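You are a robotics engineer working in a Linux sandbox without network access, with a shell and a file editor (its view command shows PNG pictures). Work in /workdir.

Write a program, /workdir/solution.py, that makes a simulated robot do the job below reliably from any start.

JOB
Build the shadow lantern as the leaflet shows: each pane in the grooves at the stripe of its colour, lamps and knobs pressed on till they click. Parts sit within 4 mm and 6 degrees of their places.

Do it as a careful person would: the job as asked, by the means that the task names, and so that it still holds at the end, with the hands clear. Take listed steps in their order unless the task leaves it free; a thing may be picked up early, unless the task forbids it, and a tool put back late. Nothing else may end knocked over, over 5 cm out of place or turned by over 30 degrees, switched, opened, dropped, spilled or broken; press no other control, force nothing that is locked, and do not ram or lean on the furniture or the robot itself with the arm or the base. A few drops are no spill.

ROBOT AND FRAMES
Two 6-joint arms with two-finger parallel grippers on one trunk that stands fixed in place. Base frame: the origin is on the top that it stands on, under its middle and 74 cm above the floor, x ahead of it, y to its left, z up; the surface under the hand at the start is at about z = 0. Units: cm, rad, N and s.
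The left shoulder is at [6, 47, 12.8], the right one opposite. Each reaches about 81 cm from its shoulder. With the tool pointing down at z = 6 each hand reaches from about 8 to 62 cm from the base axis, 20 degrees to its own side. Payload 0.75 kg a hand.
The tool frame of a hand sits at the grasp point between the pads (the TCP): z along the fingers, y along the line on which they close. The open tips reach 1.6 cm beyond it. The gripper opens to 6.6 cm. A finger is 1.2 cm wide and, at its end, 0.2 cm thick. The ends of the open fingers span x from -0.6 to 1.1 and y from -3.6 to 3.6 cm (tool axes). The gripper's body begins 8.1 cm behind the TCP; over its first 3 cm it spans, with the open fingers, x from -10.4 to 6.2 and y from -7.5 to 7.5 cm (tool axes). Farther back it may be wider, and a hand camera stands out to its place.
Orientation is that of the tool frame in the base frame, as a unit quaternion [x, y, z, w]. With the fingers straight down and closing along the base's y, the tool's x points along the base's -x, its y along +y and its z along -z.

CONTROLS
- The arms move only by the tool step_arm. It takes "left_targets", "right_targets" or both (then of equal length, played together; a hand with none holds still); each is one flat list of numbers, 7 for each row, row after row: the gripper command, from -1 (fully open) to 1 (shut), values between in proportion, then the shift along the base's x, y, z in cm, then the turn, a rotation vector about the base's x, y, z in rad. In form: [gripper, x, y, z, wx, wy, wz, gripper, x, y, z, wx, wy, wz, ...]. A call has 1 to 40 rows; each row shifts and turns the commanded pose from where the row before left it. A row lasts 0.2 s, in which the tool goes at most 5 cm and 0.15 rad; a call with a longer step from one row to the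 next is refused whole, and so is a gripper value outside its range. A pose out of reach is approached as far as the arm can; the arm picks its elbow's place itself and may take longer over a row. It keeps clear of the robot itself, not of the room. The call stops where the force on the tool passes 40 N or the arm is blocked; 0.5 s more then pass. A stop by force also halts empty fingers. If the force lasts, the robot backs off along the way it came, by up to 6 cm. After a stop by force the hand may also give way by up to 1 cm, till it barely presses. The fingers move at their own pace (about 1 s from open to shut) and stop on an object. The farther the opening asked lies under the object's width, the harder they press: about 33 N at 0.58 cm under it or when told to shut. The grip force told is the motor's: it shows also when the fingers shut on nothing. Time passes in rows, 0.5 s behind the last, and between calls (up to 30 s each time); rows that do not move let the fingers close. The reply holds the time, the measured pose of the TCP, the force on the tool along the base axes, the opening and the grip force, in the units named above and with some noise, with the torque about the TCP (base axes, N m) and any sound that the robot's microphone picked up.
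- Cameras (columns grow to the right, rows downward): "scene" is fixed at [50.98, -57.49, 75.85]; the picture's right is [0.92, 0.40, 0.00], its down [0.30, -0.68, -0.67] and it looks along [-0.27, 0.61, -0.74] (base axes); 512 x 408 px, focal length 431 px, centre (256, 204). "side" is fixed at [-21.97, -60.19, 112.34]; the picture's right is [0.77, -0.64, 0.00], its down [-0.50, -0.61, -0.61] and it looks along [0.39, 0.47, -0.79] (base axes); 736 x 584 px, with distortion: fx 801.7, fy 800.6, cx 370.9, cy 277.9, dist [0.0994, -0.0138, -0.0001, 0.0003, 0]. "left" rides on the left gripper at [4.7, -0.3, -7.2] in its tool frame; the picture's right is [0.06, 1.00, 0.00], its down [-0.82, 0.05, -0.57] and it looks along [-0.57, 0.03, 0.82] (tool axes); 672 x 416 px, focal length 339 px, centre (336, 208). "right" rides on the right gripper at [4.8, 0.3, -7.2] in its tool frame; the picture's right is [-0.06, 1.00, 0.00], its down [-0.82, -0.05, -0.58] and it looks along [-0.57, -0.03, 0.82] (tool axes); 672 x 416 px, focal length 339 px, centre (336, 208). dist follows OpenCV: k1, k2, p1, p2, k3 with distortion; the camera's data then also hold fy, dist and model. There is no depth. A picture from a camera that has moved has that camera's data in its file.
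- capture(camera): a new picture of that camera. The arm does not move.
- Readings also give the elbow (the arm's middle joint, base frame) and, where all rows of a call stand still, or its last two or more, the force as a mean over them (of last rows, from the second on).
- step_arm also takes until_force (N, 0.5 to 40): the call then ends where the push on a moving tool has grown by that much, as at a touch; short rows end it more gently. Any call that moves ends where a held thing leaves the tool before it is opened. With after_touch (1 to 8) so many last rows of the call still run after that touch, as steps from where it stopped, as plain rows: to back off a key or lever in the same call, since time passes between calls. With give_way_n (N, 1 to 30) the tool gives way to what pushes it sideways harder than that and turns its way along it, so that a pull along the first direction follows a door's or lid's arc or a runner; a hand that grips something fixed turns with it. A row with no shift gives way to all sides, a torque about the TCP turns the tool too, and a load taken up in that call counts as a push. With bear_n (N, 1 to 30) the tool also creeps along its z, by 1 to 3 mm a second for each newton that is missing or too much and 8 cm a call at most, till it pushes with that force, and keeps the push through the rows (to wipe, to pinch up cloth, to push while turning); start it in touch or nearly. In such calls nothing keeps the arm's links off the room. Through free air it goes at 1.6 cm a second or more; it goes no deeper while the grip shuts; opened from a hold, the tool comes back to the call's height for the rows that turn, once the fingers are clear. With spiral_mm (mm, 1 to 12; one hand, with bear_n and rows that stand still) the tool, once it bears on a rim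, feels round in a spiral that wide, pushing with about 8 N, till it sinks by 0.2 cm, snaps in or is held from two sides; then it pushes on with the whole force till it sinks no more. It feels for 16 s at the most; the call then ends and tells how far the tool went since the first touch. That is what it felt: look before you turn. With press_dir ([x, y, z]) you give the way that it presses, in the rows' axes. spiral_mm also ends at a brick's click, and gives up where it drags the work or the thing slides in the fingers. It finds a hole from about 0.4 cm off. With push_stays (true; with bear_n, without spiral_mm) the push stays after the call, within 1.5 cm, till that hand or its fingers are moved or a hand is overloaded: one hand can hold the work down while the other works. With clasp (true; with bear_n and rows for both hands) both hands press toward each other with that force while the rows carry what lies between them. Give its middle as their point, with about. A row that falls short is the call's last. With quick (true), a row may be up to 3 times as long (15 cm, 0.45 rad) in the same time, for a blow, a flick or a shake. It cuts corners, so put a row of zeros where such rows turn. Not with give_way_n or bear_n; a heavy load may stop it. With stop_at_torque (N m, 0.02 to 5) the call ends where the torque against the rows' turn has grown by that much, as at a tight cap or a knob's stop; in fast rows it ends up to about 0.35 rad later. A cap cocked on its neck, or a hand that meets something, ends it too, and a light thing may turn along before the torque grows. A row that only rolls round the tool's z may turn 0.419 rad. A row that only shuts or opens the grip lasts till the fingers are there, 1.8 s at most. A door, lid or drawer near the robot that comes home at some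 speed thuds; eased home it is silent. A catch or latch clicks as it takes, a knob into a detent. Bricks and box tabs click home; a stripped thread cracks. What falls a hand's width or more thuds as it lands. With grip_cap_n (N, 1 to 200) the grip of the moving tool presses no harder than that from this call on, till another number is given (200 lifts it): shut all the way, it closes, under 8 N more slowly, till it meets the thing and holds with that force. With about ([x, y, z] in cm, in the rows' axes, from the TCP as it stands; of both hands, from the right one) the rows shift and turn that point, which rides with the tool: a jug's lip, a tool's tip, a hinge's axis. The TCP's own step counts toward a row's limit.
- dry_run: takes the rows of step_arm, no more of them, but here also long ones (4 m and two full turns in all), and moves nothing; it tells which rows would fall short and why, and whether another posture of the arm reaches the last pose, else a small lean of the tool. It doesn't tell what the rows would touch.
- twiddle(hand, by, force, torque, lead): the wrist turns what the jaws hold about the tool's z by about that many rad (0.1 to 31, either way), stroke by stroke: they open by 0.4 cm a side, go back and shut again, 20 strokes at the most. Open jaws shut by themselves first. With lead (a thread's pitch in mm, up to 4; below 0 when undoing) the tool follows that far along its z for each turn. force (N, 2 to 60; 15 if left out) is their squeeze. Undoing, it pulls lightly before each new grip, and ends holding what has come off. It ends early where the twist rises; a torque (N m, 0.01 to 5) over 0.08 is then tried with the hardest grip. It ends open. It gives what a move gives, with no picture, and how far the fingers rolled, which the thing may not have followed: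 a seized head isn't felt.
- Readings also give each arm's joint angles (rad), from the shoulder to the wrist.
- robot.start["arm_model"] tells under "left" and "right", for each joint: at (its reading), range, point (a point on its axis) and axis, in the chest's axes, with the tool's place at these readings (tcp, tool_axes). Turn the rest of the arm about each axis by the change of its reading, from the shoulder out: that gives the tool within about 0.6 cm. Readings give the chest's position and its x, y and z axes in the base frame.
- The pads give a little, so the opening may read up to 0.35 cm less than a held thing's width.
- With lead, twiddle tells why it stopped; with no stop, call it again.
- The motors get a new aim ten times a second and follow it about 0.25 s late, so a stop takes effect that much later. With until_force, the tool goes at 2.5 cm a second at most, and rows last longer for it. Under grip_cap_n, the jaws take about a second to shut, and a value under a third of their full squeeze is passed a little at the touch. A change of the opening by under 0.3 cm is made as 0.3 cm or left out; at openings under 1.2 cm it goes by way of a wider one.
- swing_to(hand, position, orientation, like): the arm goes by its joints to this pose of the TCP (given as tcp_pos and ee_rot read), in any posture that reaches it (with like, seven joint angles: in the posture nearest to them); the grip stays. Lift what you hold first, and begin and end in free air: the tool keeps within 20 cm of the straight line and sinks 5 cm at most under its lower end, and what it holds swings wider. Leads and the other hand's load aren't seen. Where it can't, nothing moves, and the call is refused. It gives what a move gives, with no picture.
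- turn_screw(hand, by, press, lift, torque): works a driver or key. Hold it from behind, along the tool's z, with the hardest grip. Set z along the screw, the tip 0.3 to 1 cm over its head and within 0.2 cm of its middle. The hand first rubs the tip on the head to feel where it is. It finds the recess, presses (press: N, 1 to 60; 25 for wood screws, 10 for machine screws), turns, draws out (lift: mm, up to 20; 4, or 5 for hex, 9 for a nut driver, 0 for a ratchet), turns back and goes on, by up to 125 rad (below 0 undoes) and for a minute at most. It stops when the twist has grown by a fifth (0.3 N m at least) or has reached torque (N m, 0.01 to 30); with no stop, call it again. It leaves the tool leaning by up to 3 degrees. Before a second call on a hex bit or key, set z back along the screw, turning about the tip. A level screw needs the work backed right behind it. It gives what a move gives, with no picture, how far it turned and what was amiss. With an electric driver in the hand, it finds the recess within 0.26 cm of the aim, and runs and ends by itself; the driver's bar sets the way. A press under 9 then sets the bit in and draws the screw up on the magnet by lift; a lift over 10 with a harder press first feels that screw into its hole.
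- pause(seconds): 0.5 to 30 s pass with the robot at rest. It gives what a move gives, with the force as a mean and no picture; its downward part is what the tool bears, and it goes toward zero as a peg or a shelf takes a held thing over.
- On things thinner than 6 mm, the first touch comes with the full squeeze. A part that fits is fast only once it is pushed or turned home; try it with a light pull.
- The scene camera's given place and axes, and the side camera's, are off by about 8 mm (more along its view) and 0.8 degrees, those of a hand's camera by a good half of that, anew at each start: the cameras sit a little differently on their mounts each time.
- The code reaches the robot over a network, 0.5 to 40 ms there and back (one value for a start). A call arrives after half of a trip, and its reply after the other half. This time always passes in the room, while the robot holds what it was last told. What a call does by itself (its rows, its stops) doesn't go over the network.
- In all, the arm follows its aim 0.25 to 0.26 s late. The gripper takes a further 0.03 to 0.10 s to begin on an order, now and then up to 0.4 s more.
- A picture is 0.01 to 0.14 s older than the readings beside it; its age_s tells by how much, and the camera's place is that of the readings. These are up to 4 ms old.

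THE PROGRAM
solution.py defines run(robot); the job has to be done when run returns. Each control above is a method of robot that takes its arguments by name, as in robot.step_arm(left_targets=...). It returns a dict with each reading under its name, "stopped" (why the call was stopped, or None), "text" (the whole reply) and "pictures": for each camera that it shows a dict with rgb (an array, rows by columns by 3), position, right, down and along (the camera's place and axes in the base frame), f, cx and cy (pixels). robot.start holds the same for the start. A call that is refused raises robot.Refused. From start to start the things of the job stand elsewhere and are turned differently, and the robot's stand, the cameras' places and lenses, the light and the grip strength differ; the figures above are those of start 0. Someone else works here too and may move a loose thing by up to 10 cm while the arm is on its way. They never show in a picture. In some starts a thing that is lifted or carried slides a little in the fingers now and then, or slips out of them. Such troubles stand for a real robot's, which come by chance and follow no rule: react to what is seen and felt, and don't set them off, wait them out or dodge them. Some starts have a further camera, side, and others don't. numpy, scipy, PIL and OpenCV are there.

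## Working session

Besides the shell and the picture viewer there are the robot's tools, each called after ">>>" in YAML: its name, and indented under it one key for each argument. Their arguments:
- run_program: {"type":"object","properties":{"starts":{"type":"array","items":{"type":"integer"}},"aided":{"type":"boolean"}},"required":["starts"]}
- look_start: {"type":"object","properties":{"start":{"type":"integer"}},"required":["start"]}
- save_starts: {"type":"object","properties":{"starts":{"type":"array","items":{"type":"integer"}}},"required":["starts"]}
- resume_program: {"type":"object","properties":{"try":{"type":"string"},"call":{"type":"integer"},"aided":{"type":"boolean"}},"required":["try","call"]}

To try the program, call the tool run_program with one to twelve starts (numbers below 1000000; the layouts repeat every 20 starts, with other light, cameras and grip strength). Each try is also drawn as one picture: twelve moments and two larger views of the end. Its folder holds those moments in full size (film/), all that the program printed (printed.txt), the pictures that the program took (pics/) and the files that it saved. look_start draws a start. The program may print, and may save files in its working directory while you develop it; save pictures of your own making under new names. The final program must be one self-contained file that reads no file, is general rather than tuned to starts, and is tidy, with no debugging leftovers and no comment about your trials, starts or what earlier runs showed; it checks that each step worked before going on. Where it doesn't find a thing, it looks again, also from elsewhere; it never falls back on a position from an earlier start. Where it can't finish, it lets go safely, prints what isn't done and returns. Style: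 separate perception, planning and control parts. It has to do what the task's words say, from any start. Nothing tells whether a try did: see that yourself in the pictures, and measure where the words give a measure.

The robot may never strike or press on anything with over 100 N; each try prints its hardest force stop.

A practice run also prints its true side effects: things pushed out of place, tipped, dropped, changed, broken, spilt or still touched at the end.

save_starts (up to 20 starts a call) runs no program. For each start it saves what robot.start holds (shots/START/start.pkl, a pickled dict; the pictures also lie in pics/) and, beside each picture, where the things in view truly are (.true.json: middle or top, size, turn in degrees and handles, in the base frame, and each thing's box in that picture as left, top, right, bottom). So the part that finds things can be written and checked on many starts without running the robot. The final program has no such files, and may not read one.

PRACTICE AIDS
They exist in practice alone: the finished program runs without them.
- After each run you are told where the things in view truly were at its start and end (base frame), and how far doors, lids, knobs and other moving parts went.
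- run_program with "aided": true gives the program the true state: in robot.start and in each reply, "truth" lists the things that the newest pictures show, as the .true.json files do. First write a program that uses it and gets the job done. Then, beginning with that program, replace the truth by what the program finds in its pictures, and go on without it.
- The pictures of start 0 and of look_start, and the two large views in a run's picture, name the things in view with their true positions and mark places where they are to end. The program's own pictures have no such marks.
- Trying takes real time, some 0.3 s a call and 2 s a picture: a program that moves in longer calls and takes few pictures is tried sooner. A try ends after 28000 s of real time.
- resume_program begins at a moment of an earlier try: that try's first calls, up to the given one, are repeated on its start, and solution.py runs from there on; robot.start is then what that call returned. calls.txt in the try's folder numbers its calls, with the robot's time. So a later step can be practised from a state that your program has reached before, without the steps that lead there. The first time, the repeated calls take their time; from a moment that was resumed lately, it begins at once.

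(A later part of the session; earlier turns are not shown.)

```bash
cd /workdir && cat src/e_kit.py src/g_scene.py
```

```text
# ======================================================================================
# The kit: how each kind of part rests, is held and is seated
# ======================================================================================

TRAY = 0.4  # the height of the trays' floors


@dataclass(eq=False)
class Kind:
    name: str
    shape: Shape
    hand: str
    period: float        # the turn that leaves it the same; 0 for a round part
    rest: float          # the height of its foot as the kit comes
    lift: float = 0      # how far it must rise to come free
    width: float = 0     # between the pads
    pinches: tuple = ()  # (x, y, z, azimuth) of the points where it may be held
    tip: float = 0       # the height of the point that finds the seat
    entry: float = 0     # how far over its seat it first meets the rim
    clear: float = 0     # how far over its seat it may come in from the side
    perch: float = 1.1   # how far over the rim it is measured, clear of all that stands beside its way in
    squeeze: float = 200
    soft: bool = False   # it gives in the grip
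    press: float = 0     # the most that its click may take, in N
    host: object = None  # the kind of part that it is set on, if not the base
    span: float = 0      # from its axis to the points that must find the seat

    @property
    def opening(self):
        return min(OPEN, self.width + 1.6)

    @property
    def release(self):
        return min(OPEN, self.width + 1.0)

    @property
    def steady(self):
        """Whether it is wide enough to be set down again safely."""
        return self.width > 2

    @property
    def wide(self):
        return self.steady or self.span > 3

    @property
    def home(self):
        """How far over its seat it may seem to stop, before any pressing, and yet be in."""
        return 0.45 if self.press else 0.3

    @property
    def lying(self):
        """Its pose on the table when it has fallen over, about its middle."""
        return rigid(rot_y(np.pi / 2), (-self.shape.corners[:, 2].max() / 2, 0, self.width / 2))

    @property
    def lever(self):
        return abs(self.pinches[0][2] - self.tip) + self.span

    @property
    def grip_doubt(self):
        """How far it may sit from its planned place between the pads; a long part pivots more easily."""
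        return np.array([0.15, 0.04, 0.15, 0.008, 0.008 + 0.003 * self.lever, 0.008])

    @property
    def gauge(self):
        """Turns a twist of the part into errors in cm that matter at its seat."""
        sway = adjoint(rigid(None, -self.tip * UP))
        return np.diag([1, 1, 0.3, 1.0, 1.0, self.span]) @ sway


BASE = Kind("base", base_shape(), "right", period=np.pi, rest=0)
LAMP = Kind("lamp", lamp_shape(), "right", period=0, rest=TRAY, lift=2.0, width=1.4,
            pinches=((0, 0, 1.6, 0),), entry=1.0, clear=2.6, press=45)
SPINDLE = Kind("spindle", spindle_shape(), "right", period=0, rest=0.7, lift=3.2, width=1.2,
               pinches=((0, 0, 9.4, 0),), entry=1.72, clear=6.2)
DRUM = Kind("drum", drum_shape(), "right", period=0, rest=TRAY, lift=2.0, width=5.8,
            pinches=((0, 0, 5.2, 0),), tip=6.4, entry=2.18, clear=9.6, squeeze=8, soft=True, host=SPINDLE)
WHEEL = Kind("vane wheel", wheel_shape(), "right", period=0, rest=1.2, lift=2.0, width=5.6,
             pinches=((0, 0, 0.75, 0),), entry=1.4, clear=3.0, squeeze=8, host=SPINDLE)
POST = Kind("post", post_shape(), "left", period=np.pi / 2, rest=0.7, lift=3.2, width=1.76,
            pinches=((0, 0, 11.2, 0), (0, 0, 11.9, 0)), entry=1.71, clear=3.4, span=0.9)
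RED_PANE = Kind("red pane", pane_shape(RED, BRIGHT), "right", period=np.pi, rest=0.7, lift=3.4, width=0.3,
                pinches=tuple((0, y, 9.6, np.pi / 2) for y in (0, 1.5, -1.5)),
                entry=10.97, clear=14.3, perch=2.9, span=4.3, host=POST)
YELLOW_PANE = replace(RED_PANE, name="yellow pane", shape=pane_shape(YELLOW, DARK))
FRAME = Kind("top frame", frame_shape(), "left", period=np.pi / 2, rest=1.15, lift=2.5, width=2.16,
             pinches=tuple((x, 0, 0.5, np.pi / 2) for x in (-4.98, 4.98)), entry=2.03, clear=3.5, span=6.9, host=POST)
KNOB = Kind("knob", knob_shape(), "left", period=0, rest=TRAY, lift=3.5, width=1.7,
            pinches=((0, 0, 1.35, 0),), entry=1.28, clear=2.7, press=45, host=POST)

# The leaflet's steps in their order: each lists kinds of parts with their seats on the base.
LEAFLET = [
    [(LAMP, upright(x, 0, 2.87)) for x in (1.76, -1.76)],
    [(SPINDLE, upright(z=0.68))],
    [(DRUM, upright(z=5.08))],
    [(WHEEL, upright(z=12.08))],
    [(POST, upright(x, y, 0.69)) for x, y in CORNERS],
    [((YELLOW_PANE, RED_PANE)[k % 2], upright(yaw=k * np.pi / 2) @ upright(CORNER, 0, DECK)) for k in range(4)],
    [(FRAME, upright(z=13.47))],
    [(KNOB, upright(x, y, 14.22)) for x, y in CORNERS],
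]


@dataclass(eq=False)
class Stand:
    """A wooden block that holds parts upright in a row of slots."""
    name: str
    shape: Shape
    hand: str
    period: float
    kinds: tuple
    slots: list
    filler: Shape  # what any of its parts looks like
    pinches, rest = (), TRAY

    def filled(self):
        whole = Shape.joined([(self.shape, np.eye(4))] + [(self.filler, slot) for slot in self.slots])
        return Kind(self.name, whole, self.hand, self.period, self.rest)


ROW = [upright(x, 0, 0.3) for x in (-7.5, -2.5, 2.5, 7.5)]
PANE_RACK = Stand("pane rack", block_shape(9, 5.4, 2.2), "right", np.pi,
                  (RED_PANE, YELLOW_PANE), ROW, pane_shape(WARM, ANY))
POST_RACK = Stand("post rack", block_shape(9.77, 1.61, 2.0), "left", np.pi, (POST,), ROW, POST.shape)
SPINDLE_BLOCK = Stand("spindle block", block_shape(1.39, 1.39, 2.05), "right", np.pi / 2,
                      (SPINDLE,), [upright(z=0.3)], SPINDLE.shape)


# ======================================================================================
# Perception 4: the scene, and finding things in it
# ======================================================================================

AREAS = {"base": ((10, 42), (-14, 10)), "right": ((7, 52), (-48, -6)), "left": ((7, 52), (-2, 44))}
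STRIPES = np.array(list(itertools.product((-6.18, 6.18), np.linspace(-3, 3, 7), [DECK + 0.12])))
PANE_MARGINS = np.array(list(itertools.product((-0.26, 0.26), (-1.3, -0.7, 0, 0.7, 1.3), (8.4, 8.8, 9.2))))
SLIDE = np.array([0.3, 0.02, 0.4, 0.004, 0.06, 0.004])  # how far a part may slide between the pads
SHOVE = spread(0.5, 0.05, 0.3, 2.5)                     # how far a touch may move what stands free
SLIP = spread(0.4, 0.4, 2.5, 2.5)                       # how far a part may sit beside its slot or seat
ROUGH = spread(0.5, 0.06, 0.3, 2)                       # how well a sweep places what stands as the kit comes
BASE_DOUBT = spread(1.0, 0.06, 0.3, 4)                  # the same before the arms' errors are known
SWINGS = np.outer(np.linspace(-0.8, 0.8, 9), np.eye(6)[4])
LEANS = np.array([np.r_[0, 0, 0, 0.18 * ring * heading(2 * np.pi * k / (5 * ring or 1))]
                  for ring in range(4) for k in range(5 * ring or 1)])
SEEN = 0.55   # the share of a thing's edges that must be found where it is expected
CLEAR = 0.63  # and where it is searched for


def pooled(sightings):
    """Joins sightings, each a share of found edge points and their count, into one."""
    shares, counts = np.reshape(list(sightings), (-1, 2)).T
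    return shares @ counts / max(counts.sum(), 1), counts.sum()


def convincing(sightings, least_share=SEEN, least_points=30):
    share, points = pooled(sightings)
    return points >= least_points and share >= least_share


def refuting(sightings):
    share, points = pooled(sightings)
    return points >= 60 and share < SEEN - 0.1


class Thing:
    """Something that stands on the table, sits on another thing or is held by an arm."""

    def __init__(self, kind):
        self.kind, self.parent, self.pose, self.offset = kind, None, None, None

    @property
    def held(self):
        return isinstance(self.parent, Arm)

    @property
    def mounted(self):
        return isinstance(self.parent, Thing) and self.parent.kind is BASE

    @property
    def loose(self):
        return self.parent is None and bool(self.kind.pinches)

    @property
    def unrest(self):
        """How far it may be from a guessed place after a move or a fall."""
        return spread(0.5, 0.5, 5, 4) if self.kind.pinches else spread(0.5, 0.2, 1, 3)

    @property
    def seat(self):
        """The nearest place on the base that the leaflet gives for its kind."""
        seats = [seat[:3, 3] for step in LEAFLET for kind, seat in step if kind is self.kind]
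        return min(seats, key=lambda seat: np.linalg.norm(seat - self.on_parent[:3, 3]))

    @property
    def sits_right(self):
        return np.linalg.norm(self.on_parent[:3, 3] - self.seat) < 0.35 and lean_of(self.on_parent) < 5 * DEG

    def chain(self, stances=None):
        if self.held:
            above = stances[self.parent] if stances else self.parent.chain()
        else:
            above = self.parent.chain(stances) if self.parent else ()
        return above + (self.pose, self.offset)

    @property
    def T(self):
        return composed(self.chain())

    @property
    def shape(self):
        if self.held and self.kind.soft:
            return self.kind.shape.squashed((self.parent.gap + PAD_GIVE) / self.kind.width)
        return self.kind.shape

    @property
    def on_parent(self):
        return self.pose.T @ self.offset.T

    @property
    def middle(self):
        corners = self.kind.shape.corners
        return apply(self.T, (corners.min(0) + corners.max(0)) / 2)

    def hull(self):
        return self.kind.shape.hull.at(self.T)


class Scene:
    """All that is known of the arms and the things."""

    def __init__(self, robot):
        self.robot, self.belief = robot, Belief()
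        self.arms = {hand: Arm(hand, self.belief, robot.start) for hand in SHOULDERS}
        self.things, self.base, self.surveyed, self.depth = [], None, False, 36

    def other(self, arm):
        return next(other for other in self.arms.values() if other is not arm)

    def on(self, parent):
        return [thing for thing in self.things if thing.parent is parent]

    def put(self, thing, T, deviations, parent=None, offset=np.eye(4)):
        """Enters a thing at an uncertain pose on its parent, followed by a fixed offset."""
        self.belief.drop(thing.pose)
        thing.parent, thing.pose, thing.offset = parent, self.belief.add(T, deviations), Pose(offset)
        if thing not in self.things:
            self.things.append(thing)
        return thing

    def forget(self, thing):
        for child in self.on(thing):
            self.forget(child)
        self.belief.drop(thing.pose)
        self.things.remove(thing)

    def photograph(self, arm):
        picture = self.robot.capture(camera=arm.hand)["pictures"][arm.hand]
        arm.q = backward(arm.hand, camera_pose(picture) @ inverse(arm.nominal_mount))
        return self._shot(picture, arm, {each: each.stance() for each in self.arms.values()})

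    def imagine(self, arm, q):
        """The shot, without a picture, that an arm would take in some posture."""
        other = self.other(arm)
        return self._shot(arm.lens, arm, {arm: arm.chain(q), other: other.stance()})

    def _shot(self, picture, arm, stances):
        shot = Shot(picture, stances[arm] + (arm.mount,))
        shot.arm, shot.stances = arm, stances
        shot.bodies = [item for each, chain in stances.items() for item in each.items(chain, each is arm)]
        return shot

    def stage(self, shots, subjects):
        """Fills the shots with all that is known; the subjects (things, or an arm for its fingers) are fitted."""
        for shot in shots:
            shot.items = shot.bodies + [Item(t.shape, t.chain(shot.stances), owner=t) for t in self.things]
            for item in shot.items:
                item.fitted = item.owner in subjects

    def study(self, shots, subjects, method=Fit):
        """Corrects the belief by the subjects that are seen. Gives each one's share of found edges and their count."""
        subjects, found = list(subjects), {}
        while subjects:
            self.stage(shots, subjects)
            fit = method(self.belief, shots)
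            found.update({subject: fit.share(subject) for subject in subjects})
            doubtful = [subject for subject in subjects if found[subject][1] and found[subject][0] < SEEN]
            if not doubtful:
                self.belief.accept(fit)
                break
            subjects.remove(min(doubtful, key=found.get))
        return found

    def regain(self, part, shots):
        """Looks for a part that may have swung far between the pads, or hangs askew over its seat; says if found."""
        memory = self.belief.remember()
        self.belief.loosen(part.pose, SLIDE if part.held else 1.5 * SLIP)
        self.stage(shots, [part])
        starts = SWINGS if part.held else [np.zeros(6), *LEANS + 0.7 * part.kind.entry * np.eye(6)[2]]
        fit = search_from(part.pose, starts, self.belief, shots)
        print("      regain", np.round(fit.share(part), 2), twist_between(memory[0][part.pose], part.pose.T))  # DBG
        found = convincing([fit.share(part)], SEEN + 0.15)
        if found:
            self.belief.accept(fit)
        else:
            self.belief.recall(memory)
        return found

    def before_leaflet(self, area):
        """The part of an area that lies before the leaflet, whose pictures look much like the parts."""
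        (near, far), across = area
        return (min(near, self.depth), min(far, self.depth + 1)), across

    def vacant(self, hull, allowed=0.3):
        return all(hull.distance(thing.hull(), 1) > -allowed for thing in self.things)

    def find(self, kind, shots, area, count=1, doubt=ROUGH, rest=None, least_points=25):
        """Looks for free things of a kind, as the kit comes or in another resting pose; enters the sure ones."""
        self.stage(shots, ())
        doubt = doubt * (1, 1, 1, 1, 1, bool(kind.period))
        rest, found = upright(z=kind.rest) if rest is None else rest, []
        pitch = 0.3 if np.ptp(kind.shape.corners, axis=0).max() < 4 else 0.45
        for x, y, yaw in sweep(shots, kind.shape, rest, kind.period, area, pitch):
            if len(found) < count and self.vacant(kind.shape.hull.at(upright(x, y, 0, yaw) @ rest)):
                thing = self.put(Thing(kind), upright(x, y, 0, yaw), doubt, None, rest)
                sighting = self.study(shots, [thing], search)[thing]
                print("   ", kind.name, np.round([x, y], 1), np.round(sighting, 2))  # DBG
                if convincing([sighting], CLEAR, least_points):
                    found.append(thing)
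                else:
                    self.forget(thing)
        return found

    @contextmanager
    def without(self, thing):
        """Takes a thing and all that is on it out of the scene for a while; nothing learnt meanwhile stays."""
        things, memory = self.things, self.belief.remember()
        self.things = [other for other in things if thing not in (other, other.parent)]
        yield
        for double in set(self.things) - set(things):
            self.forget(double)
        self.things = things
        self.belief.recall(memory)

    def guesses(self, thing, shots, reach):
        """Doubles of a thing that was moved or fell, at places near its last one; the likeliest first."""
        kind, load = thing.kind, [(part.shape, part.on_parent) for part in self.on(thing)]
        shape = Shape.joined([(thing.shape, np.eye(4))] + load)
        ways = [(upright(z=(kind.rest + TRAY / 2) / 2), 2 * np.pi if load else kind.period)]
        if kind.pinches and kind.width < shape.corners[:, 2].max():
            ways.append((upright(z=TRAY / 2) @ kind.lying, 2 * np.pi))
        area, found = self.before_leaflet([(middle - reach, middle + reach) for middle in thing.middle[:2]]), {}
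        for rest, period in ways:
            with self.without(thing):
                likeness = Kind(kind.name, shape, kind.hand, period, 0)
                found.update(self.study(shots, self.find(likeness, shots, area, 2, thing.unrest, rest, 12)))
        return sorted(found, key=found.get, reverse=True)

    def relocate(self, thing, double, shots):
        """Enters a thing at its double's place if the shots bear that out; says whether they do."""
        with self.without(thing):
            self.put(double, double.pose.T, thing.unrest, None, double.offset.T)
            sighting = self.study(shots, [double], search)[double]
        print("    relocate", thing.kind.name, np.round(sighting, 2), double.middle, round(np.degrees(lean_of(double.T))))  # DBG
        found = convincing([sighting], CLEAR, 40)
        if found:
            self.put(thing, double.pose.T, 0.6 * thing.unrest, None, double.offset.T)
        return found

    def find_stand(self, stand, shots, area):
        """Looks for a stand and enters it with the parts in its slots."""
        holder = next(iter(self.find(stand.filled(), shots, area)), None)
        if holder:
            holder.kind = stand
            self.depth = max(self.depth, *(thing.hull().high[:, 0].max() for thing in (holder, self.base)))
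            parts = [self.put(Thing(stand.kinds[0]), slot, spread(0.06, 0.04, 1, 1), holder) for slot in stand.slots]
            if len(stand.kinds) > 1:
                parts.sort(key=lambda part: self.yellowness(part, PANE_MARGINS, shots))
                print("      ", [round(self.yellowness(part, PANE_MARGINS, shots), 2) for part in parts])  # DBG
                for part in parts[len(parts) // 2:]:
                    part.kind = stand.kinds[1]
            found = self.study(shots, parts)  # ALT self.study(shots, parts)
            print("      ", [(p.kind.name, np.round(v, 2)) for p, v in found.items()])  # DBG
        return holder

    def find_base(self, shots):
        """Looks for the base and makes sure that its yellow stripes lie along its x."""
        self.base = base = next(iter(self.find(BASE, shots, AREAS["base"], doubt=BASE_DOUBT)), None)
        if base: print("    stripes", self.yellowness(base, STRIPES, shots), self.yellowness(base, STRIPES[:, [1, 0, 2]], shots))  # DBG
        if base and self.yellowness(base, STRIPES, shots) < self.yellowness(base, STRIPES[:, [1, 0, 2]], shots):
            self.put(base, base.T @ upright(yaw=np.pi / 2), BASE_DOUBT)
            self.study(shots, [base])
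        return base

    def yellowness(self, thing, points, shots):
        """How yellow rather than red a thing looks behind these points just off its surface."""
        self.stage(shots, ())
        values = []
        for shot in shots:
            shot.freeze()
            seen = apply(inverse(shot.T) @ thing.T, points)
            pixels = shot.pixels(seen)
            values += list((sample(shot.log, pixels[None])[0] @ (-1, 1, 0))[shot.inside(pixels) & ~shot.hidden(seen)])
        return np.median(values or [0])
```

```bash
cd /workdir && cat src/f_arm.py src/h_planning.py
```

```text
# ======================================================================================
# Kinematics: the arm as its motors read it, and as it truly stands
# ======================================================================================

SHOULDERS = {"left": np.array([6, 47, 12.8]), "right": np.array([6, -47, 12.8])}
UPPER_ARM, LOWER_ARM, HAND = np.array([5.955, 0, 30]), 30.0, 19.97
# The swing stops short, so that the right arm can always fold back past the cabinet.
JOINT_LOW = np.array([-2.9, -1.7, 0.5, -2.0, 0.25, -2.9])
JOINT_HIGH = np.array([1.78, 1.17, 2.8, 2.0, 2.1, 2.9])
LEEWAY = 0.14  # how far a move may go past the range that plans keep to
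DOWN = np.diag([-1.0, 1.0, -1.0])
OPEN = 6.6
PAD_GIVE = 0.12  # how much narrower than a softly held thing the opening reads

# How far each link may truly lie from its nominal place, shoulder to tool: cm, then rad.
LINK_ERRORS = np.array([[0.4, 0.3, 0.12, 0.004, 0.01, 0.02], [0.1, 0.05, 0.05, 0.002, 0.02, 0.002],
                        [0.15, 0.05, 0.1, 0.002, 0.025, 0.002], [0.1, 0.05, 0.1, 0.002, 0.003, 0.05],
                        [0.03, 0.03, 0.03, 0.002, 0.035, 0.002], [0.03, 0.03, 0.03, 0.002, 0.002, 0.04],
                        [0.1, 0.05, 0.1, 0.004, 0.005, 0.002]])
WANDER = 0.15  # the share of these errors that is new after a travel of one radian
MOUNT_ERROR = np.array([0.4, 0.4, 0.6, 0.008, 0.008, 0.008])
MOUNT_DEPTHS = np.outer(np.linspace(-2.4, 2.4, 7), np.eye(6)[2])
READING_ERROR = np.array([0.02, 0.02, 0.02, 0.0006, 0.0006, 0.0006])
POSE_NOISE, JOINT_NOISE = np.repeat([0.01, 0.001], 3), 0.00055
MIRROR = {"left": np.array([-1, 1, 1, -1, 1, -1]), "right": np.ones(6)}


def links(hand, q):
    return [rigid(None, SHOULDERS[hand]), rigid(rot_z(q[0])), rigid(rot_y(q[1]), rot_y(q[1]) @ UPPER_ARM),
            rigid(rot_y(q[2]), rot_y(q[2]) @ UP * LOWER_ARM), rigid(rot_z(q[3])), rigid(rot_y(q[4])),
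            rigid(rot_z(q[5]), HAND * UP)]


def forward(hand, q):
    return np.linalg.multi_dot(links(hand, q))


def backward(hand, T):
    """The joint angles for a pose, with the elbow up; None where it is out of reach."""
    wrist = T[:3, 3] - HAND * T[:3, 2] - SHOULDERS[hand]
    upper, crook = np.linalg.norm(UPPER_ARM), np.arctan2(UPPER_ARM[0], UPPER_ARM[2])
    cosine = (wrist @ wrist - upper ** 2 - LOWER_ARM ** 2) / (2 * upper * LOWER_ARM)
    if abs(cosine) > 1:
        return None
    bend, swing = np.arccos(cosine), np.arctan2(wrist[1], wrist[0])
    pitch = (np.arctan2(np.hypot(*wrist[:2]), wrist[2]) - crook
             - np.arctan2(LOWER_ARM * np.sin(bend), upper + LOWER_ARM * cosine))
    M = (rot_z(swing) @ rot_y(pitch + bend + crook)).T @ T[:3, :3]
    return np.array([swing, pitch, bend + crook, np.arctan2(M[1, 2], M[0, 2]), np.arccos(np.clip(M[2, 2], -1, 1)),
                     np.arctan2(M[2, 1], -M[2, 0])])


def within_range(q, leeway=0.0):
    return (q > JOINT_LOW - leeway).all() and (q < JOINT_HIGH + leeway).all()


def jacobian(hand, q, point):
    """The motion of a point on the tool (3 rows) and the tool's turn (3 rows) with each joint."""
    frames = list(itertools.accumulate(links(hand, q), np.matmul))
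    axes = np.array([frame[:3, k] for frame, k in zip(frames, (2, 1, 1, 2, 1, 2))])
    return np.r_[np.cross(axes, point - np.array([frame[:3, 3] for frame in frames[:6]])).T, axes.T]


def read_pose(reply, hand):
    return rigid(Rotation.from_quat(reply[hand + "_ee_rot"]).as_matrix(), reply[hand + "_tcp_pos"])


def read_joints(reply, hand):
    """The joint angles that best suit both their own rounded readings and the tool's pose."""
    q = np.delete(reply[hand + "_joint angles"], 2) * MIRROR[hand]
    read, nominal = read_pose(reply, hand), forward(hand, q)
    miss = np.r_[read[:3, 3] - nominal[:3, 3], rotvec(read[:3, :3] @ nominal[:3, :3].T)] / POSE_NOISE
    slope = jacobian(hand, q, nominal[:3, 3]) / POSE_NOISE[:, None]
    return q + np.linalg.solve(slope.T @ slope + np.eye(6) / JOINT_NOISE ** 2, slope.T @ miss)


def camera_pose(picture):
    axes = np.array([picture["right"], picture["down"], picture["along"]]).T
    return rigid(Rotation.from_matrix(axes).as_matrix(), picture["position"])


def tool_turn(azimuth, tilt):
    """The fingers lean from straight down toward the azimuth, with the camera behind them."""
    return rot_z(azimuth) @ rot_y(-tilt) @ DOWN


class Arm:
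    """What is known of one arm: its readings, the errors of its links and its camera's mount."""

    def __init__(self, hand, belief, start):
        self.hand, self.belief = hand, belief
        self.errors = [belief.add(np.eye(4), deviations) for deviations in LINK_ERRORS]
        picture = start["pictures"][hand]
        self.lens = {key: picture[key] for key in ("f", "cx", "cy")}
        self.nominal_mount = inverse(read_pose(start, hand)) @ camera_pose(picture)
        self.mount = belief.add(self.nominal_mount, MOUNT_ERROR)
        self.jitters, self.noted, self.trail = [], None, []
        self.read(start)

    def read(self, reply):
        self.angles, self.q = reply[self.hand + "_joint angles"], read_joints(reply, self.hand)
        self.gap = reply[self.hand + "_finger_gap"]
        self.force = np.array(reply[self.hand + "_ft_force"])

    def chain(self, q=None):
        nominal = links(self.hand, self.q if q is None else q)
        return tuple(pose for link, error in zip(nominal, self.errors) for pose in (Pose(link), error))

    def wander(self, travel):
        for error, deviations in zip(self.errors, LINK_ERRORS):
            self.belief.loosen(error, WANDER * np.sqrt(travel) * deviations)

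    def stance(self):
        """The chain for the present readings, with their small error as an uncertain pose."""
        travel = np.abs(self.q - self.noted[0]).max() if self.noted else 0
        if not self.noted or travel > 0.0025:
            self.wander(travel)
            self.jitters.append(self.belief.add(np.eye(4), READING_ERROR))
            if len(self.jitters) > 6:
                self.belief.drop(self.jitters.pop(0))
            self.noted = self.q, self.chain() + (self.jitters[-1],)
        return self.noted[1]

    def pose(self, q=None):
        return composed(self.chain(q))

    def joints_for(self, T, leeway=0.0):
        """The readings at which the tool truly has this pose; None where it cannot."""
        nominal = shifted(T, 2 * unit(SHOULDERS[self.hand] - T[:3, 3]))
        for _ in range(3):
            q = backward(self.hand, nominal)
            if q is None:
                return None
            nominal = T @ inverse(self.pose(q)) @ nominal
        q = backward(self.hand, nominal)
        return q if q is not None and within_range(q, leeway) else None

    def items(self, chain, own_view):
        fingers = [Item(shape, chain + (Pose(upright(y=side * self.gap / 2)),), False, 0.12, self)
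                   for side, shape in FINGERS.items()]
        return fingers if own_view else fingers + [Item(PALM, chain, False, 0.3), Item(FOREARM, chain[:8], False, 0.3)]


# ======================================================================================
# Planning: free space, routes, viewpoints and grasps
# ======================================================================================

PINCH = np.array([0.35, 0, 1.0])  # the middle of the pads in the tool's frame
ROOM = 1.6                        # the gap kept on the way
HUBS = ((25, 22, 28, 0.9), (30, 35, 27, 0.4), (24, 8, 33, 1.1), (22, 25, 38, 0.9))  # x, y, z, azimuth, left arm
TRUNK = Solid(list(itertools.product((-5.5, 5.5), (-5.5, 5.5), (0, 12))))
MAST = Solid([(x + lean, y, z) for x, y in itertools.product((-3.5, 3.5), repeat=2)
              for lean, z in ((0, 12), (-19, 70))])
TURRETS = [Solid(list(itertools.product((x - 5, x + 5), (y - 5, y + 5), (0, 16)))) for x, y, _ in SHOULDERS.values()]
CABINET = Solid(list(itertools.product((12.5, 90), (-100, -56.5), (0, 90))))  # past the table's right end
UNSEEN = Solid(list(itertools.product((8, 50), (-48, 42), (0, 16))))


def table_solid(level):
    return Solid(list(itertools.product((-60, 120), (-120, 120), (-20, level))))


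def leaflet_solid(foot):
    """The leaflet leans back from just behind the parts."""
    return Solid([(foot + x, y, z) for y in (-45, 45) for x, z in ((0, 0), (14.4, 32), (30, 32), (30, 0))])


def finger_hull(gap):
    return Hull.joined([shape.hull.at(upright(y=side * gap / 2)) for side, shape in FINGERS.items()])


class Space:
    """The room that one arm has among the things and the other arm, as they are now."""

    def __init__(self, scene, arm, without=(), alone=False):
        self.arm, other = arm, scene.other(arm)
        standing = [thing for thing in scene.things if not thing.held and thing not in without]
        level = np.clip(min([TRAY] + [thing.hull().low[:, 2].min() + 0.05 for thing in without]), 0, TRAY)
        furniture = [table_solid(level), leaflet_solid(scene.depth + 2), TRUNK, MAST, *TURRETS, CABINET]
        furniture += [UNSEEN] * (not scene.surveyed)
        self.fixed = Hull.joined([Hull.of(furniture)] + [thing.hull() for thing in standing])
        self.hand = self._loaded(scene, arm)
        self.other = None if alone else self._body(other, self._loaded(scene, other), other.q)

    @staticmethod
    def _loaded(scene, arm):
        load = [part.kind.shape.hull.at(part.on_parent) for part in scene.on(arm)]
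        return Hull.joined([finger_hull(arm.gap), PALM.hull] + load)

    @staticmethod
    def _body(arm, hand, q):
        chain = arm.chain(q)
        return Hull.joined([hand.at(composed(chain)), FOREARM.hull.at(composed(chain[:8])),
                            ELBOW.hull.at(composed(chain[:6]))])

    def clearance(self, q, hand=None, limit=ROOM):
        body = self._body(self.arm, hand or self.hand, q)
        gap = body.distance(self.fixed, limit)
        return gap if self.other is None else min(gap, body.distance(self.other, limit + 2) - 2)

    def _detours(self, q):
        T = self.arm.pose(q)
        inward = unit((SHOULDERS[self.arm.hand] - T[:3, 3]) * (1, 1, 0))
        steps = ((4, 0), (9, 0), (15, 3), (4, 8), (12, 12), (20, 16))
        return [self.arm.joints_for(shifted(T, rise * UP + back * inward)) for rise, back in steps]

    def _waypoints(self, start, goal):
        """Batches of postures to pass through: first drawn back from both ends, then ever more scattered."""
        side, chance = np.sign(SHOULDERS[self.arm.hand][1]), np.random.default_rng(0)
        hubs = [rigid(tool_turn(-side * azimuth, 0.4), (x, side * y, z)) for x, y, z, azimuth in HUBS]
        yield self._detours(start) + self._detours(goal) + [self.arm.joints_for(T) for T in hubs] + self.arm.trail[-8:]
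        yield [end + (side * swing, 0, -lift, 0, 0, 0) for end in (start, goal)
               for swing in (0, 0.25, 0.5, 0.75) for lift in (0.2, 0.45, 0.7)]
        for scale in (0.1, 0.2):
            yield [end + scale * chance.normal((0, -0.5, -0.5, 0, 0, 0)) for end in (start, goal) for _ in range(16)]

    def route(self, goal):
        """Postures that lead to the goal with room to spare, by the cheapest way that proves free, if any."""
        nodes = [self.arm.q, goal]
        ends = [(self.arm.pose(q)[:3, 3], self.clearance(q)) for q in nodes]

        def roomy(q):
            tool = self.arm.pose(q)[:3, 3]
            return self.clearance(q) > min(ROOM, *(gap + 0.2 * np.linalg.norm(tool - end) for end, gap in ends)) - 0.1

        @lru_cache(None)
        def length(i, j):
            return stride(self.arm.hand, nodes[i], nodes[j])

        @lru_cache(None)
        def free(i, j):
            count = int(length(i, j) / 1.2) + 1
            coarse_first = sorted(range(1, count), key=lambda k: -(k & -k))
            return all(roomy(nodes[i] + (nodes[j] - nodes[i]) * k / count) for k in coarse_first)

        for batch in self._waypoints(*nodes):
            nodes += [q for q in batch if q is not None and within_range(q) and roomy(q)]
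            queue, reached = [(0.0, 0.0, (0,))], set()
            while queue:
                _, cost, way = heapq.heappop(queue)
                if way[-1] in reached or len(way) > 1 and not free(*way[-2:]):
                    continue
                if way[-1] == 1:
                    return [nodes[k] for k in way[1:]]
                reached.add(way[-1])
                for k in set(range(len(nodes))) - reached:
                    further = cost + 4 + length(way[-1], k)
                    heapq.heappush(queue, (further + length(k, 1), further, way + (k,)))
        return None


def stride(hand, a, b):
    """How far the tool goes between two postures, with a turn counted at the hand's length."""
    step = twist_between(forward(hand, a), forward(hand, b))
    return max(np.linalg.norm(step[:3]), 28 * np.linalg.norm(step[3:]), 25 * np.abs(b - a).max())


def bearing(arm, point):
    x, y, _ = point - SHOULDERS[arm.hand]
    return np.arctan2(y, x)


def viewpoint(arm, target, swing, tilt, distance):
    """The posture that shows the target over the fingertips; swing and tilt are in degrees."""
    R = tool_turn(bearing(arm, target) + swing * DEG, tilt * DEG)
    eye = target - distance * R @ rot_y(-22 * DEG) @ UP
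    return arm.joints_for(rigid(R, eye - R @ arm.mount.T[:3, 3]))


@dataclass
class Plan:
    arm: Arm
    part: Thing
    turn: float       # about the part's axis: the side from which it is taken
    pinch: np.ndarray  # the pads' middle and the tool's axes, in the part's frame so turned
    seat: np.ndarray   # on the base, turned to suit the arm
    lift: float        # how far the part must rise to come free
    cost: float
    origin: np.ndarray = None  # the part's pose when it was taken
    views: list = field(default_factory=list)  # the other arm's postures from which it has been measured
    clicked: bool = False

    @property
    def grip(self):
        """The part's pose in the tool's frame, as planned."""
        return rigid(None, PINCH) @ inverse(self.pinch)

    @property
    def askew(self):
        """Whether the held part has slid or swung far between the pads."""
        return (np.abs(twist_between(rigid(None, PINCH), self.part.pose.T)) > (0.45, 0.6, 0.45, 0.1, 0.1, 0.1)).any()

    @property
    def fulfilled(self):
        """Whether the part is on the base and has clicked, or else sits where it should."""
        return self.part.mounted and (self.clicked if self.part.kind.press else self.part.sits_right)

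    def grasp(self):
        return self.part.T @ upright(yaw=self.turn) @ inverse(self.grip)


def backed(T, distance):
    """A tool pose drawn back and up."""
    return shifted(T, distance * unit(UP - 1.5 * T[:3, 2]))


def effort(space, fingers, poses):
    """How awkward these tool poses are: near things, near the end of the reach, or with a twisted wrist."""
    cost = 0
    for T in poses:
        q = space.arm.joints_for(T)
        if q is None:
            return np.inf
        tight, roomy = fingers.at(T).distance(space.fixed, 1.3), space.clearance(q, PALM.hull, 2.2)
        if tight < 0.1 or roomy < 0.7:
            return np.inf
        cost = max(cost, 1.5 * (1.3 - tight) ** 2 + (2.2 - roomy) ** 2 + 6 * max(0, 1 - q[2]) ** 2
                   + 6 * max(0, 0.6 - q[4]) ** 2 + 0.4 * q[3] ** 2 + 0.05 * q[5] ** 2)
    return cost


def plans_for(scene, arm, parts, seat, retreat):
    """The grasps of one arm that serve both where a part is and at the seat; a retreat makes them shallower."""
    kind = parts[0].kind
    turns = np.arange(0, 6.28, kind.period or 20 * DEG)
    spaces = {part: Space(scene, arm, [part], alone=True) for part in parts}
    wide, narrow = finger_hull(kind.opening), finger_hull(kind.release)
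    for (rank, (x, y, z, azimuth)), tilt in itertools.product(enumerate(kind.pinches), range(0, 61, 5)):
        pinch = rigid(tool_turn(azimuth, tilt * DEG), (x, y, z)) @ upright(z=-retreat)
        holds = [upright(yaw=turn) @ pinch @ rigid(None, -PINCH) for turn in turns]
        placing = [effort(spaces[parts[0]], narrow, [shifted(T, kind.clear * UP), T, backed(T, 2), backed(T, 5)])
                   for T in scene.base.T @ seat @ holds]
        for part in parts if np.isfinite(min(placing)) else ():
            lift = kind.clear if part.mounted else kind.lift
            taking = [effort(spaces[part], wide, [T, backed(T, 3), backed(T, 6), shifted(T, lift * UP)])
                      for T in part.T @ holds]
            cost = min(placing) + min(taking) + (tilt / 45) ** 2 + 0.05 * rank + 0.7 * (arm.hand != kind.hand)
            if np.isfinite(cost):
                turned_seat = seat @ upright(yaw=turns[np.argmin(placing)])
                yield Plan(arm, part, turns[np.argmin(taking)], pinch, turned_seat, lift, cost)


def plan_move(scene, parts, seat):
    for retreat in (0, 0.25, 0.45):
        plans = [plan for arm in scene.arms.values() for plan in plans_for(scene, arm, parts, seat, retreat)]
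        if plans:
            return min(plans, key=lambda plan: plan.cost)
    raise Setback(f"no grasp of the {parts[0].kind.name} suits its seat")


def widest_release(scene, plan):
    """How far the fingers may open from the held part without closing in on anything else."""
    kind, T = plan.part.kind, plan.arm.pose()
    fixed = Space(scene, plan.arm, [plan.part], alone=True).fixed

    def room(gap):
        return min(finger_hull(gap).at(backed(T, way)).distance(fixed, 0.9) for way in (0, 2))

    gaps, needed = np.arange(min(OPEN, kind.width + 3), kind.release, -0.3), 0.8 * room(kind.release)
    return next((gap for gap in gaps if room(gap) > needed > 0), kind.release)


def hosts_of(scene, kind, seat):
    """The seated parts that guide a part to its seat."""
    return [thing for thing in scene.on(scene.base)
            if thing.kind is kind.host and np.linalg.norm((thing.on_parent - seat)[:2, 3]) < kind.span + 1.5]


def mouth(scene, plan, rise=0.0):
    """The part's pose so far over the place where it begins to go in; on the way in it follows its hosts' lean."""
    kind = plan.part.kind
    T, hosts = shifted(plan.seat, (kind.entry + min(rise, 0)) * UP), hosts_of(scene, kind, plan.seat)
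    if hosts:
        level = T[2, 3] + kind.tip
        guides = np.array([apply(host.on_parent, (level - host.on_parent[2, 3]) * UP) for host in hosts]) @ (1, 1j, 0)
        nominal = np.array([host.seat for host in hosts]) @ (1, 1j, 0)
        twist = np.angle(np.vdot(nominal - nominal.mean(), guides) + 1e-6)
        T = rigid(rot_z(twist) @ T[:3, :3], (guides.mean().real, guides.mean().imag, T[2, 3]))
    return shifted(scene.base.T @ T, max(rise, 0) * UP)


def misgiving(scene, plan, information=None):
    """How unsure it is where a held part is against its seat, in cm, now or after some new information."""
    chain = plan.part.chain({plan.arm: plan.arm.stance()})
    cov = scene.belief.cov if information is None else scene.belief.informed(information)
    motions = [plan.part.kind.gauge[:5] @ scene.belief.sensitivity(host.chain(), chain)
               for host in hosts_of(scene, plan.part.kind, plan.seat) or [scene.base]]
    return np.sqrt(np.mean([np.trace(motion @ cov @ motion.T) for motion in motions]))


def ranked_views(scene, plan, subjects):
    """Postures of the other arm, each with the misgiving that its camera would leave; the best first."""
    observer, kind, belief = scene.other(plan.arm), plan.part.kind, scene.belief
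    space, target = Space(scene, observer), apply(plan.part.T, kind.tip * UP)
    views = []
    for swing, tilt, distance in itertools.product(range(-90, 91, 18), (10, 30, 48), (17, 24)):
        postures = (viewpoint(observer, target, swing, tilt, distance + kind.span / 2 + more) for more in (0, 3))
        q = next((q for q in postures if q is not None and space.clearance(q) >= ROOM), None)
        if q is None:
            continue
        shot = scene.imagine(observer, q)
        scene.stage([shot], subjects)
        information = np.zeros_like(belief.cov)
        for contour in contours_of([shot], gap=7):
            link = belief.sensitivity(shot.chain, contour.item.chain)
            information += link.T @ contour.evidence(np.full(len(contour), 0.8))[0] @ link
        views.append((misgiving(scene, plan, information), q))
    return sorted(views, key=lambda view: view[0])
```

```bash
cd /workdir && ls dev runs/037_start651 && grep -n "knob" runs/037_start651/out.txt | head -20 && awk '/^knob/{c++} c==1' runs/037_start651/out.txt | cut -c1-200 | head -120
```

```text
dev:
E.pkl
a1.py
a2.py
a4.py
a5.py
a6.py
aim.py
around.py
brief.sh
build.py
c1.pkl
c1.py
c2.py
c3.py
c4.py
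c5.py
c6.py
calls.py
cov.py
dr.py
e1.py
e2.py
e3.py
e4.py
ends.py
ent.py
ev.py
evd.py
evs.py
evv.sh
f1.py
final.py
hand.py
harness.py
j1.py
j2.py
jm.py
k1.py
k2.py
k3.py
k4.py
k5.py
k6.py
k7.py
kin.py
lastpics.py
m1.pkl
m1.py
m2.py
m3.py
m4.py
m_base.py
m_finger.py
meas.py
mid.py
p
p1.py
p2.py
p3.py
part.sh
peek.py
r1.py
r2.py
rp.py
s2.py
sag.py
sh.py
sum.py
t1.py
t10.py
t11.py
t12.py
t13.py
t14.py
t15.py
t16.py
t17.py
t2.py
t3.py
t4.py
t5.py
t6.py
t7.py
t8.py
t9.py
tailrun.sh
tt.py
util.py
v1.py
v2.py
v3.py
v4.py
v5.py
x_exp.py
x_fault.py
x_hand.py
x_id.py
x_id2.py
x_show.py
x_slot.py
x_survey.py
x_sw.py
xlib.py

runs/037_start651:
calls.txt
film
film.png
log.pkl
out.txt
pics
printed.txt
s103.pkl
s117.pkl
s133.pkl
s150.pkl
s165.pkl
s180.pkl
s195.pkl
s212.pkl
s232.pkl
s248.pkl
s290.pkl
s312.pkl
s327.pkl
s341.pkl
s356.pkl
s371.pkl
s410.pkl
s436.pkl
s456.pkl
s483.pkl
s501.pkl
s527.pkl
s53.pkl
s546.pkl
s571.pkl
s590.pkl
s608.pkl
s624.pkl
s641.pkl
s656.pkl
s671.pkl
s693.pkl
s717.pkl
s753.pkl
s827.pkl
s843.pkl
s85.pkl
s859.pkl
s878.pkl
solution.py
27:    knob [24.1 27.1] [  0.9 108. ]
28:    knob [18.1 27.4] [  0.94 130.  ]
29:    knob [24.1 31.6] [ 0.9 72. ]
30:    knob [18.1 31.6] [ 0.86 77.  ]
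384:knob left tilt 15 cost 2.0 [-4.91 -4.91 14.22]
385:  spot left knob [[0.89, 46.0]] [24.141 31.56   1.616]
402:      jump 1/43      jump 1/43  spot left right knob [[0.0, 0.0], [0.0, 0.0], [0.06, 8.0], [0.0, 0.0], [1.0, 40.0], [1.0, 6.0], [0.0, 0.0], [0.91, 47.0], [0.0, 0.0], [0.0, 0.0], [0.93, 59.0], [0.96, 27.0], [0.78, 9.0], [1.0, 17.0], [0.86, 323.0], [0.93, 69.0]] [26.058 -5.791 15.323]
405:knob left tilt 5 cost 1.5 [-4.91  4.91 14.22]
406:  spot left knob [[0.87, 47.0]] [18.164 31.858  1.599]
423:      jump 15/62  spot left right knob [[0.93, 35.0], [1.0, 35.0], [0.0, 0.0], [0.0, 0.0], [0.82, 113.0], [0.92, 12.0], [0.61, 12.0], [0.88, 135.0], [0.0, 0.0], [0.0, 0.0], [0.98, 81.0], [1.0, 55.0], [0.64, 11.0], [1.0, 8.0], [0.76, 305.0], [0.87, 55.0], [0.86, 64.0]] [16.32  -4.392 15.355]
426:knob left tilt 0 cost 1.3 [ 4.91 -4.91 14.22]
427:  spot left knob [[0.8, 46.0]] [17.959 27.338  1.599]
524:Setback: the knob does not find its seat.
525:!! the knob does not find its seat call 807
545:      jump 2/66      jump 2/65      jump -1/62  spot left right knob [[1.0, 33.0], [0.77, 36.0], [0.92, 46.0], [0.47, 43.0], [1.0, 29.0], [1.0, 13.0], [0.63, 30.0], [0.76, 212.0], [0.0, 0.0], [0.0, 0.0], [0.02, 13.0], [0.0, 0.0], [0.8, 25.0], [0.92, 13.0], [0.75, 354.0], [0.85, 64.0], [0.91, 36.0], [0.84, 31.0]] [27.427  3.849 15.347]
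548:knob left tilt 0 cost 1.4 [ 4.91  4.91 14.22]
549:  spot left knob [[0.89, 44.0]] [23.98  27.07   1.598]
568:      jump 1/11      jump -3/79      jump 1/11      jump -2/78  spot left right knob [[0.99, 136.0], [0.98, 18.0], [0.98, 51.0], [1.0, 45.0], [0.85, 54.0], [0.67, 9.0], [0.41, 20.0], [0.89, 152.0], [0.0, 0.0], [0.0, 0.0], [0.73, 43.0], [1.0, 6.0], [0.84, 44.0], [0.79, 112.0], [0.73, 347.0], [0.8, 61.0], [0.8, 41.0], [0.9, 36.0], [0.81, 32.0]] [17.622  5.213 15.401]
knob left tilt 15 cost 2.0 [-4.91 -4.91 14.22]
  spot left knob [[0.89, 46.0]] [24.141 31.56   1.616]
  grasp error [0.131 0.099 0.064 0.001 0.007 0.001]  gap 1.5 error [0.094 0.08  0.063 0.003 0.005 0.001]
      jump 1/40  spot right base [[0.99, 135.0], [0.75, 4.0], [0.56, 9.0], [0.0, 0.0], [1.0, 64.0], [1.0, 4.0], [0.0, 0.0], [0.78, 29.0], [0.0, 0.0], [0.0, 0.0], [0.97, 76.0], [0.99, 80.0], [0.6, 10.0
  look left [[0.97, 29.0], [0.0, 0.0], [0.98, 31.0]] doubt 0.184 grip [-0.082  0.    -0.031 -0.001 -0.006  0.   ] off [ 4.5 -0.6 14.2  7.5  4.   6.5]
  look left [[0.93, 29.0], [0.0, 0.0], [0.83, 29.0]] doubt 0.163 grip [-0.072  0.005 -0.049 -0.002 -0.006  0.   ] off [ 2.3  1.2  4.1 10.9  3.2  4.6]
  look right [[0.92, 24.0], [0.0, 0.0], [0.98, 61.0]] doubt 0.041 grip [-0.07   0.005 -0.052 -0.001 -0.005  0.   ] off [ 2.2  1.4  4.3 11.4  2.2  6. ]
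  == over call 624 clock 1217.8 true [([18.5, 31.6, 1.7], [0.4, 2.9], -93.0, 0)] mine [26.281 -5.693 17.043] base [([22.1, -0.6, 1.9], -98.0)] [21.829 -0.259 -0.097] drag [ 2. 13.  3.  2.  2.  2.]
   peck 0 [-0. -0.]    hover [-0.9  0.3  1. ]    hover [-0.9  0.3  7.5]    hover [-0.   0.2  1.3]
      sink 0.22 [-0.4 -0.7 -3.2 -0.4  1.1 -2.6] F 0.1
      sink 0.62 [-0.7 -0.2 -8.3  3.4  2.7 -3.3] F -1.1
      sink 1.33 [  0.2   0.6 -11.5  -3.   -3.8   2.1] F 0.2
      sink 1.53 [  0.2  -0.6 -11.8  -8.1  -4.9   2.9] F 4.5
    push 10 [  0.1   0.2 -12.   -7.8  -4.8   2.9] F [-0.3  0.9  8.5]
    push 15 [  0.1   0.4 -12.2  -6.6  -4.5   3.1] F [ 0.8 -0.8 15.4]
    push 20 [  0.    0.5 -12.4  -5.6  -4.5   3. ] F [ 0.7 -2.  20.5]
      text ['heard: snap']
    push 25 [ -0.3   1.1 -13.6  -2.   -4.8   2.4] F [-0.2  2.4 22.4]
      jump 1/43      jump 1/43  spot left right knob [[0.0, 0.0], [0.0, 0.0], [0.06, 8.0], [0.0, 0.0], [1.0, 40.0], [1.0, 6.0], [0.0, 0.0], [0.91, 47.0], [0.0, 0.0], [0.0, 0.0], [0.93, 59.0], [0.96, 2
  confirm [ 0.93 69.  ] [-0.024  0.017 -0.004 -0.    -0.    -0.   ]
  == done call 641 clock 1241.8 true [([18.5, 31.6, 1.7], [0.4, 2.9], -93.0, 0)] mine [26.058 -5.791 15.323] base [([22.1, -0.6, 1.9], -98.0)] [21.836 -0.279 -0.108] drag [ 3. 12.  7.  2.  4.  2.]
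```

```bash
cd /workdir && cat dev/build.py dev/harness.py dev/x_exp.py dev/t10.py dev/p
```

```text
import sys,glob
s=''.join(open(f).read() for f in sorted(glob.glob('/workdir/src/*.py')))
for x in sys.argv[1:]: s+='\n\n'+open(f'/workdir/dev/{x}.py').read()
open('/workdir/solution.py','w').write(s); compile(s,'solution.py','exec'); print(len(s.splitlines()),'lines')
# ---- development harness (appended to the program for practice runs only)
import pickle as _pk, time as _time, traceback as _tb, sys as _sys, io as _io, os as _os
np.set_printoptions(linewidth=200, suppress=True, precision=3)
class Logged:
    def __init__(s, robot):
        s.r=robot; s.start=robot.start; s.Refused=robot.Refused; s.log=[]; s.n=0; s.first=0; s.clock=0; s.truth={}; s.note(robot.start)
    def note(s,rep):
        for t in rep.get('truth') or []: pass
        if rep.get('truth'): s.truth=rep['truth']
    def __getattr__(s,name):
        f=getattr(s.r,name)
        def call(**kw):
            rep=f(**kw); s.n+=1; s.note(rep); s.last=rep; s.clock=rep.get('clock',s.clock)
            r=dict(rep); r['pictures']={c:{k:v for k,v in p.items() if k!='rgb'} for c,p in (rep.get('pictures') or {}).items()}
            s.log.append((s.n,name,kw,r)); return rep
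        return call
    def save(s):
        st=dict(s.start); st['pictures']={c:{k:v for k,v in p.items() if k!='rgb'} for c,p in (st.get('pictures') or {}).items()}
        _pk.dump((st,s.log),open('log.pkl','wb'))
def _consts():
    return {n:v for n,v in globals().items() if isinstance(v,(Kind,Stand,Shape,type)) and not n.startswith('_')}
def dump_state(obj,robot,name):
    ids={id(v):n for n,v in _consts().items() if not isinstance(v,type) or v.__module__==Kind.__module__}
    class P(_pk.Pickler):
        def persistent_id(s,o):
            return 'robot' if o is robot else ids.get(id(o))
    with open(name,'wb') as f: P(f).dump(obj)
def load_state(name,robot):
    class U(_pk.Unpickler):
        def persistent_load(s,n): return robot if n=='robot' else globals().get(n,Builder)
    return U(open(name,'rb')).load()
_ROBOT=[]
def CALLS(): return _ROBOT[0].n if _ROBOT else 0
def extra(rep):
    import re
    return [l for l in rep['text'].split('\n') if not re.match(r'(left|right)(_| joints allow)|clock|chest|stops so far',l)]
def tr(robot,name,at=None):
    c=[t for t in robot.truth if name in t['name']]
    if at is not None: c=sorted(c,key=lambda t:np.linalg.norm(np.array(t['centre'])-at))[:1]
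    return [(t['centre'],t['foot_top_z'],t['yaw'],t['tilt']) for t in c]
def experiment(body):
    def run(robot):
        robot=Logged(robot); _ROBOT[:]=[robot]; t=_time.time(); so=_sys.stdout; _sys.stdout=open('out.txt','w',buffering=1)
        try: body(robot)
        except Exception: print(_tb.format_exc())
        _sys.stdout=so; print('time',_time.time()-t); robot.save()
    return run
def mark(job,plan,what):
    robot=job.scene.robot; part=plan.part; n=robot.n+robot.first
    print('  ==',what,'call',n,'clock',robot.clock,'true',tr(robot,part.kind.name.split()[-1],part.middle),'mine',part.middle,'base',[b[::2] for b in tr(robot,'base')],job.scene.base.T[:3,3],'drag',(1e3*job.drives[plan.arm].drag).round())
    dump_state((job,plan),robot,f's{n}.pkl')
def resumed(robot,run,call):
    robot.first=call; r=load_state(f'/workdir/runs/{run}/s{call}.pkl',robot); r[0].__class__=Builder; return r
def remaining(job):
    sc=job.scene
    return [(k,s) for k,s in job.agenda() if not any(t.kind is k and np.linalg.norm((t.on_parent-s)[:3,3])<1.5 for t in sc.on(sc.base))]
@experiment
def run(robot):
    print(_os.getcwd()); Builder(robot).build()
# t10.py RUN call... : exact replay, drawing the fit of the sighting that ends at each of these calls
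exec(open('/workdir/dev/rp.py').read().split("if __name__")[0])
run_=sys.argv[1]; calls=[int(c) for c in sys.argv[2:]]; ims=[]
class Done(BaseException): pass
_study=Scene.study
def study(self,shots,subjects,method=Fit):
    def draw(tag):
        part=job.plan.part; self.stage(shots,[part])
        for s in shots:
            s.freeze(); cs=[c for c in contours_of([s])]
            for c in cs: c.match(1.5)
            p=s.project(part.middle); h=min(200,s.focal*9/np.linalg.norm(part.middle-s.T[:3,3]))
            im=overlay(s,cs,3,(p[0]-h,p[1]-h,p[0]+h,p[1]+h)); k=620/max(im.shape[:2]); im=cv2.resize(im,None,fx=k,fy=k,interpolation=cv2.INTER_AREA)
            im=np.pad(im,((0,620-im.shape[0]),(0,620-im.shape[1]),(0,0))); cv2.putText(im,f'{robot.n} {s.arm.hand} {tag}',(5,18),0,.6,(255,255,255),2); ims.append(im)
    if robot.n in calls: draw('before')
    r=_study(self,shots,subjects,method)
    if robot.n in calls: draw('after')
    if robot.n>=calls[-1]: raise Done
    return r
Scene.study=study
robot=Exact(run_); _ROBOT[:]=[robot]
job=(Faulty if 'FAULT' in open(f'runs/{run_}/out.txt').read() else Builder)(robot)
try:
    with contextlib.redirect_stdout(io.StringIO()): job.build()
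except Done: pass
mont(ims,'v/a.png',2)
#!/bin/bash
cd /workdir; export OMP_NUM_THREADS=1 OPENBLAS_NUM_THREADS=1 PYTHONPATH=$PYTHONPATH:/workdir/dev; exec python3 "$@"
```

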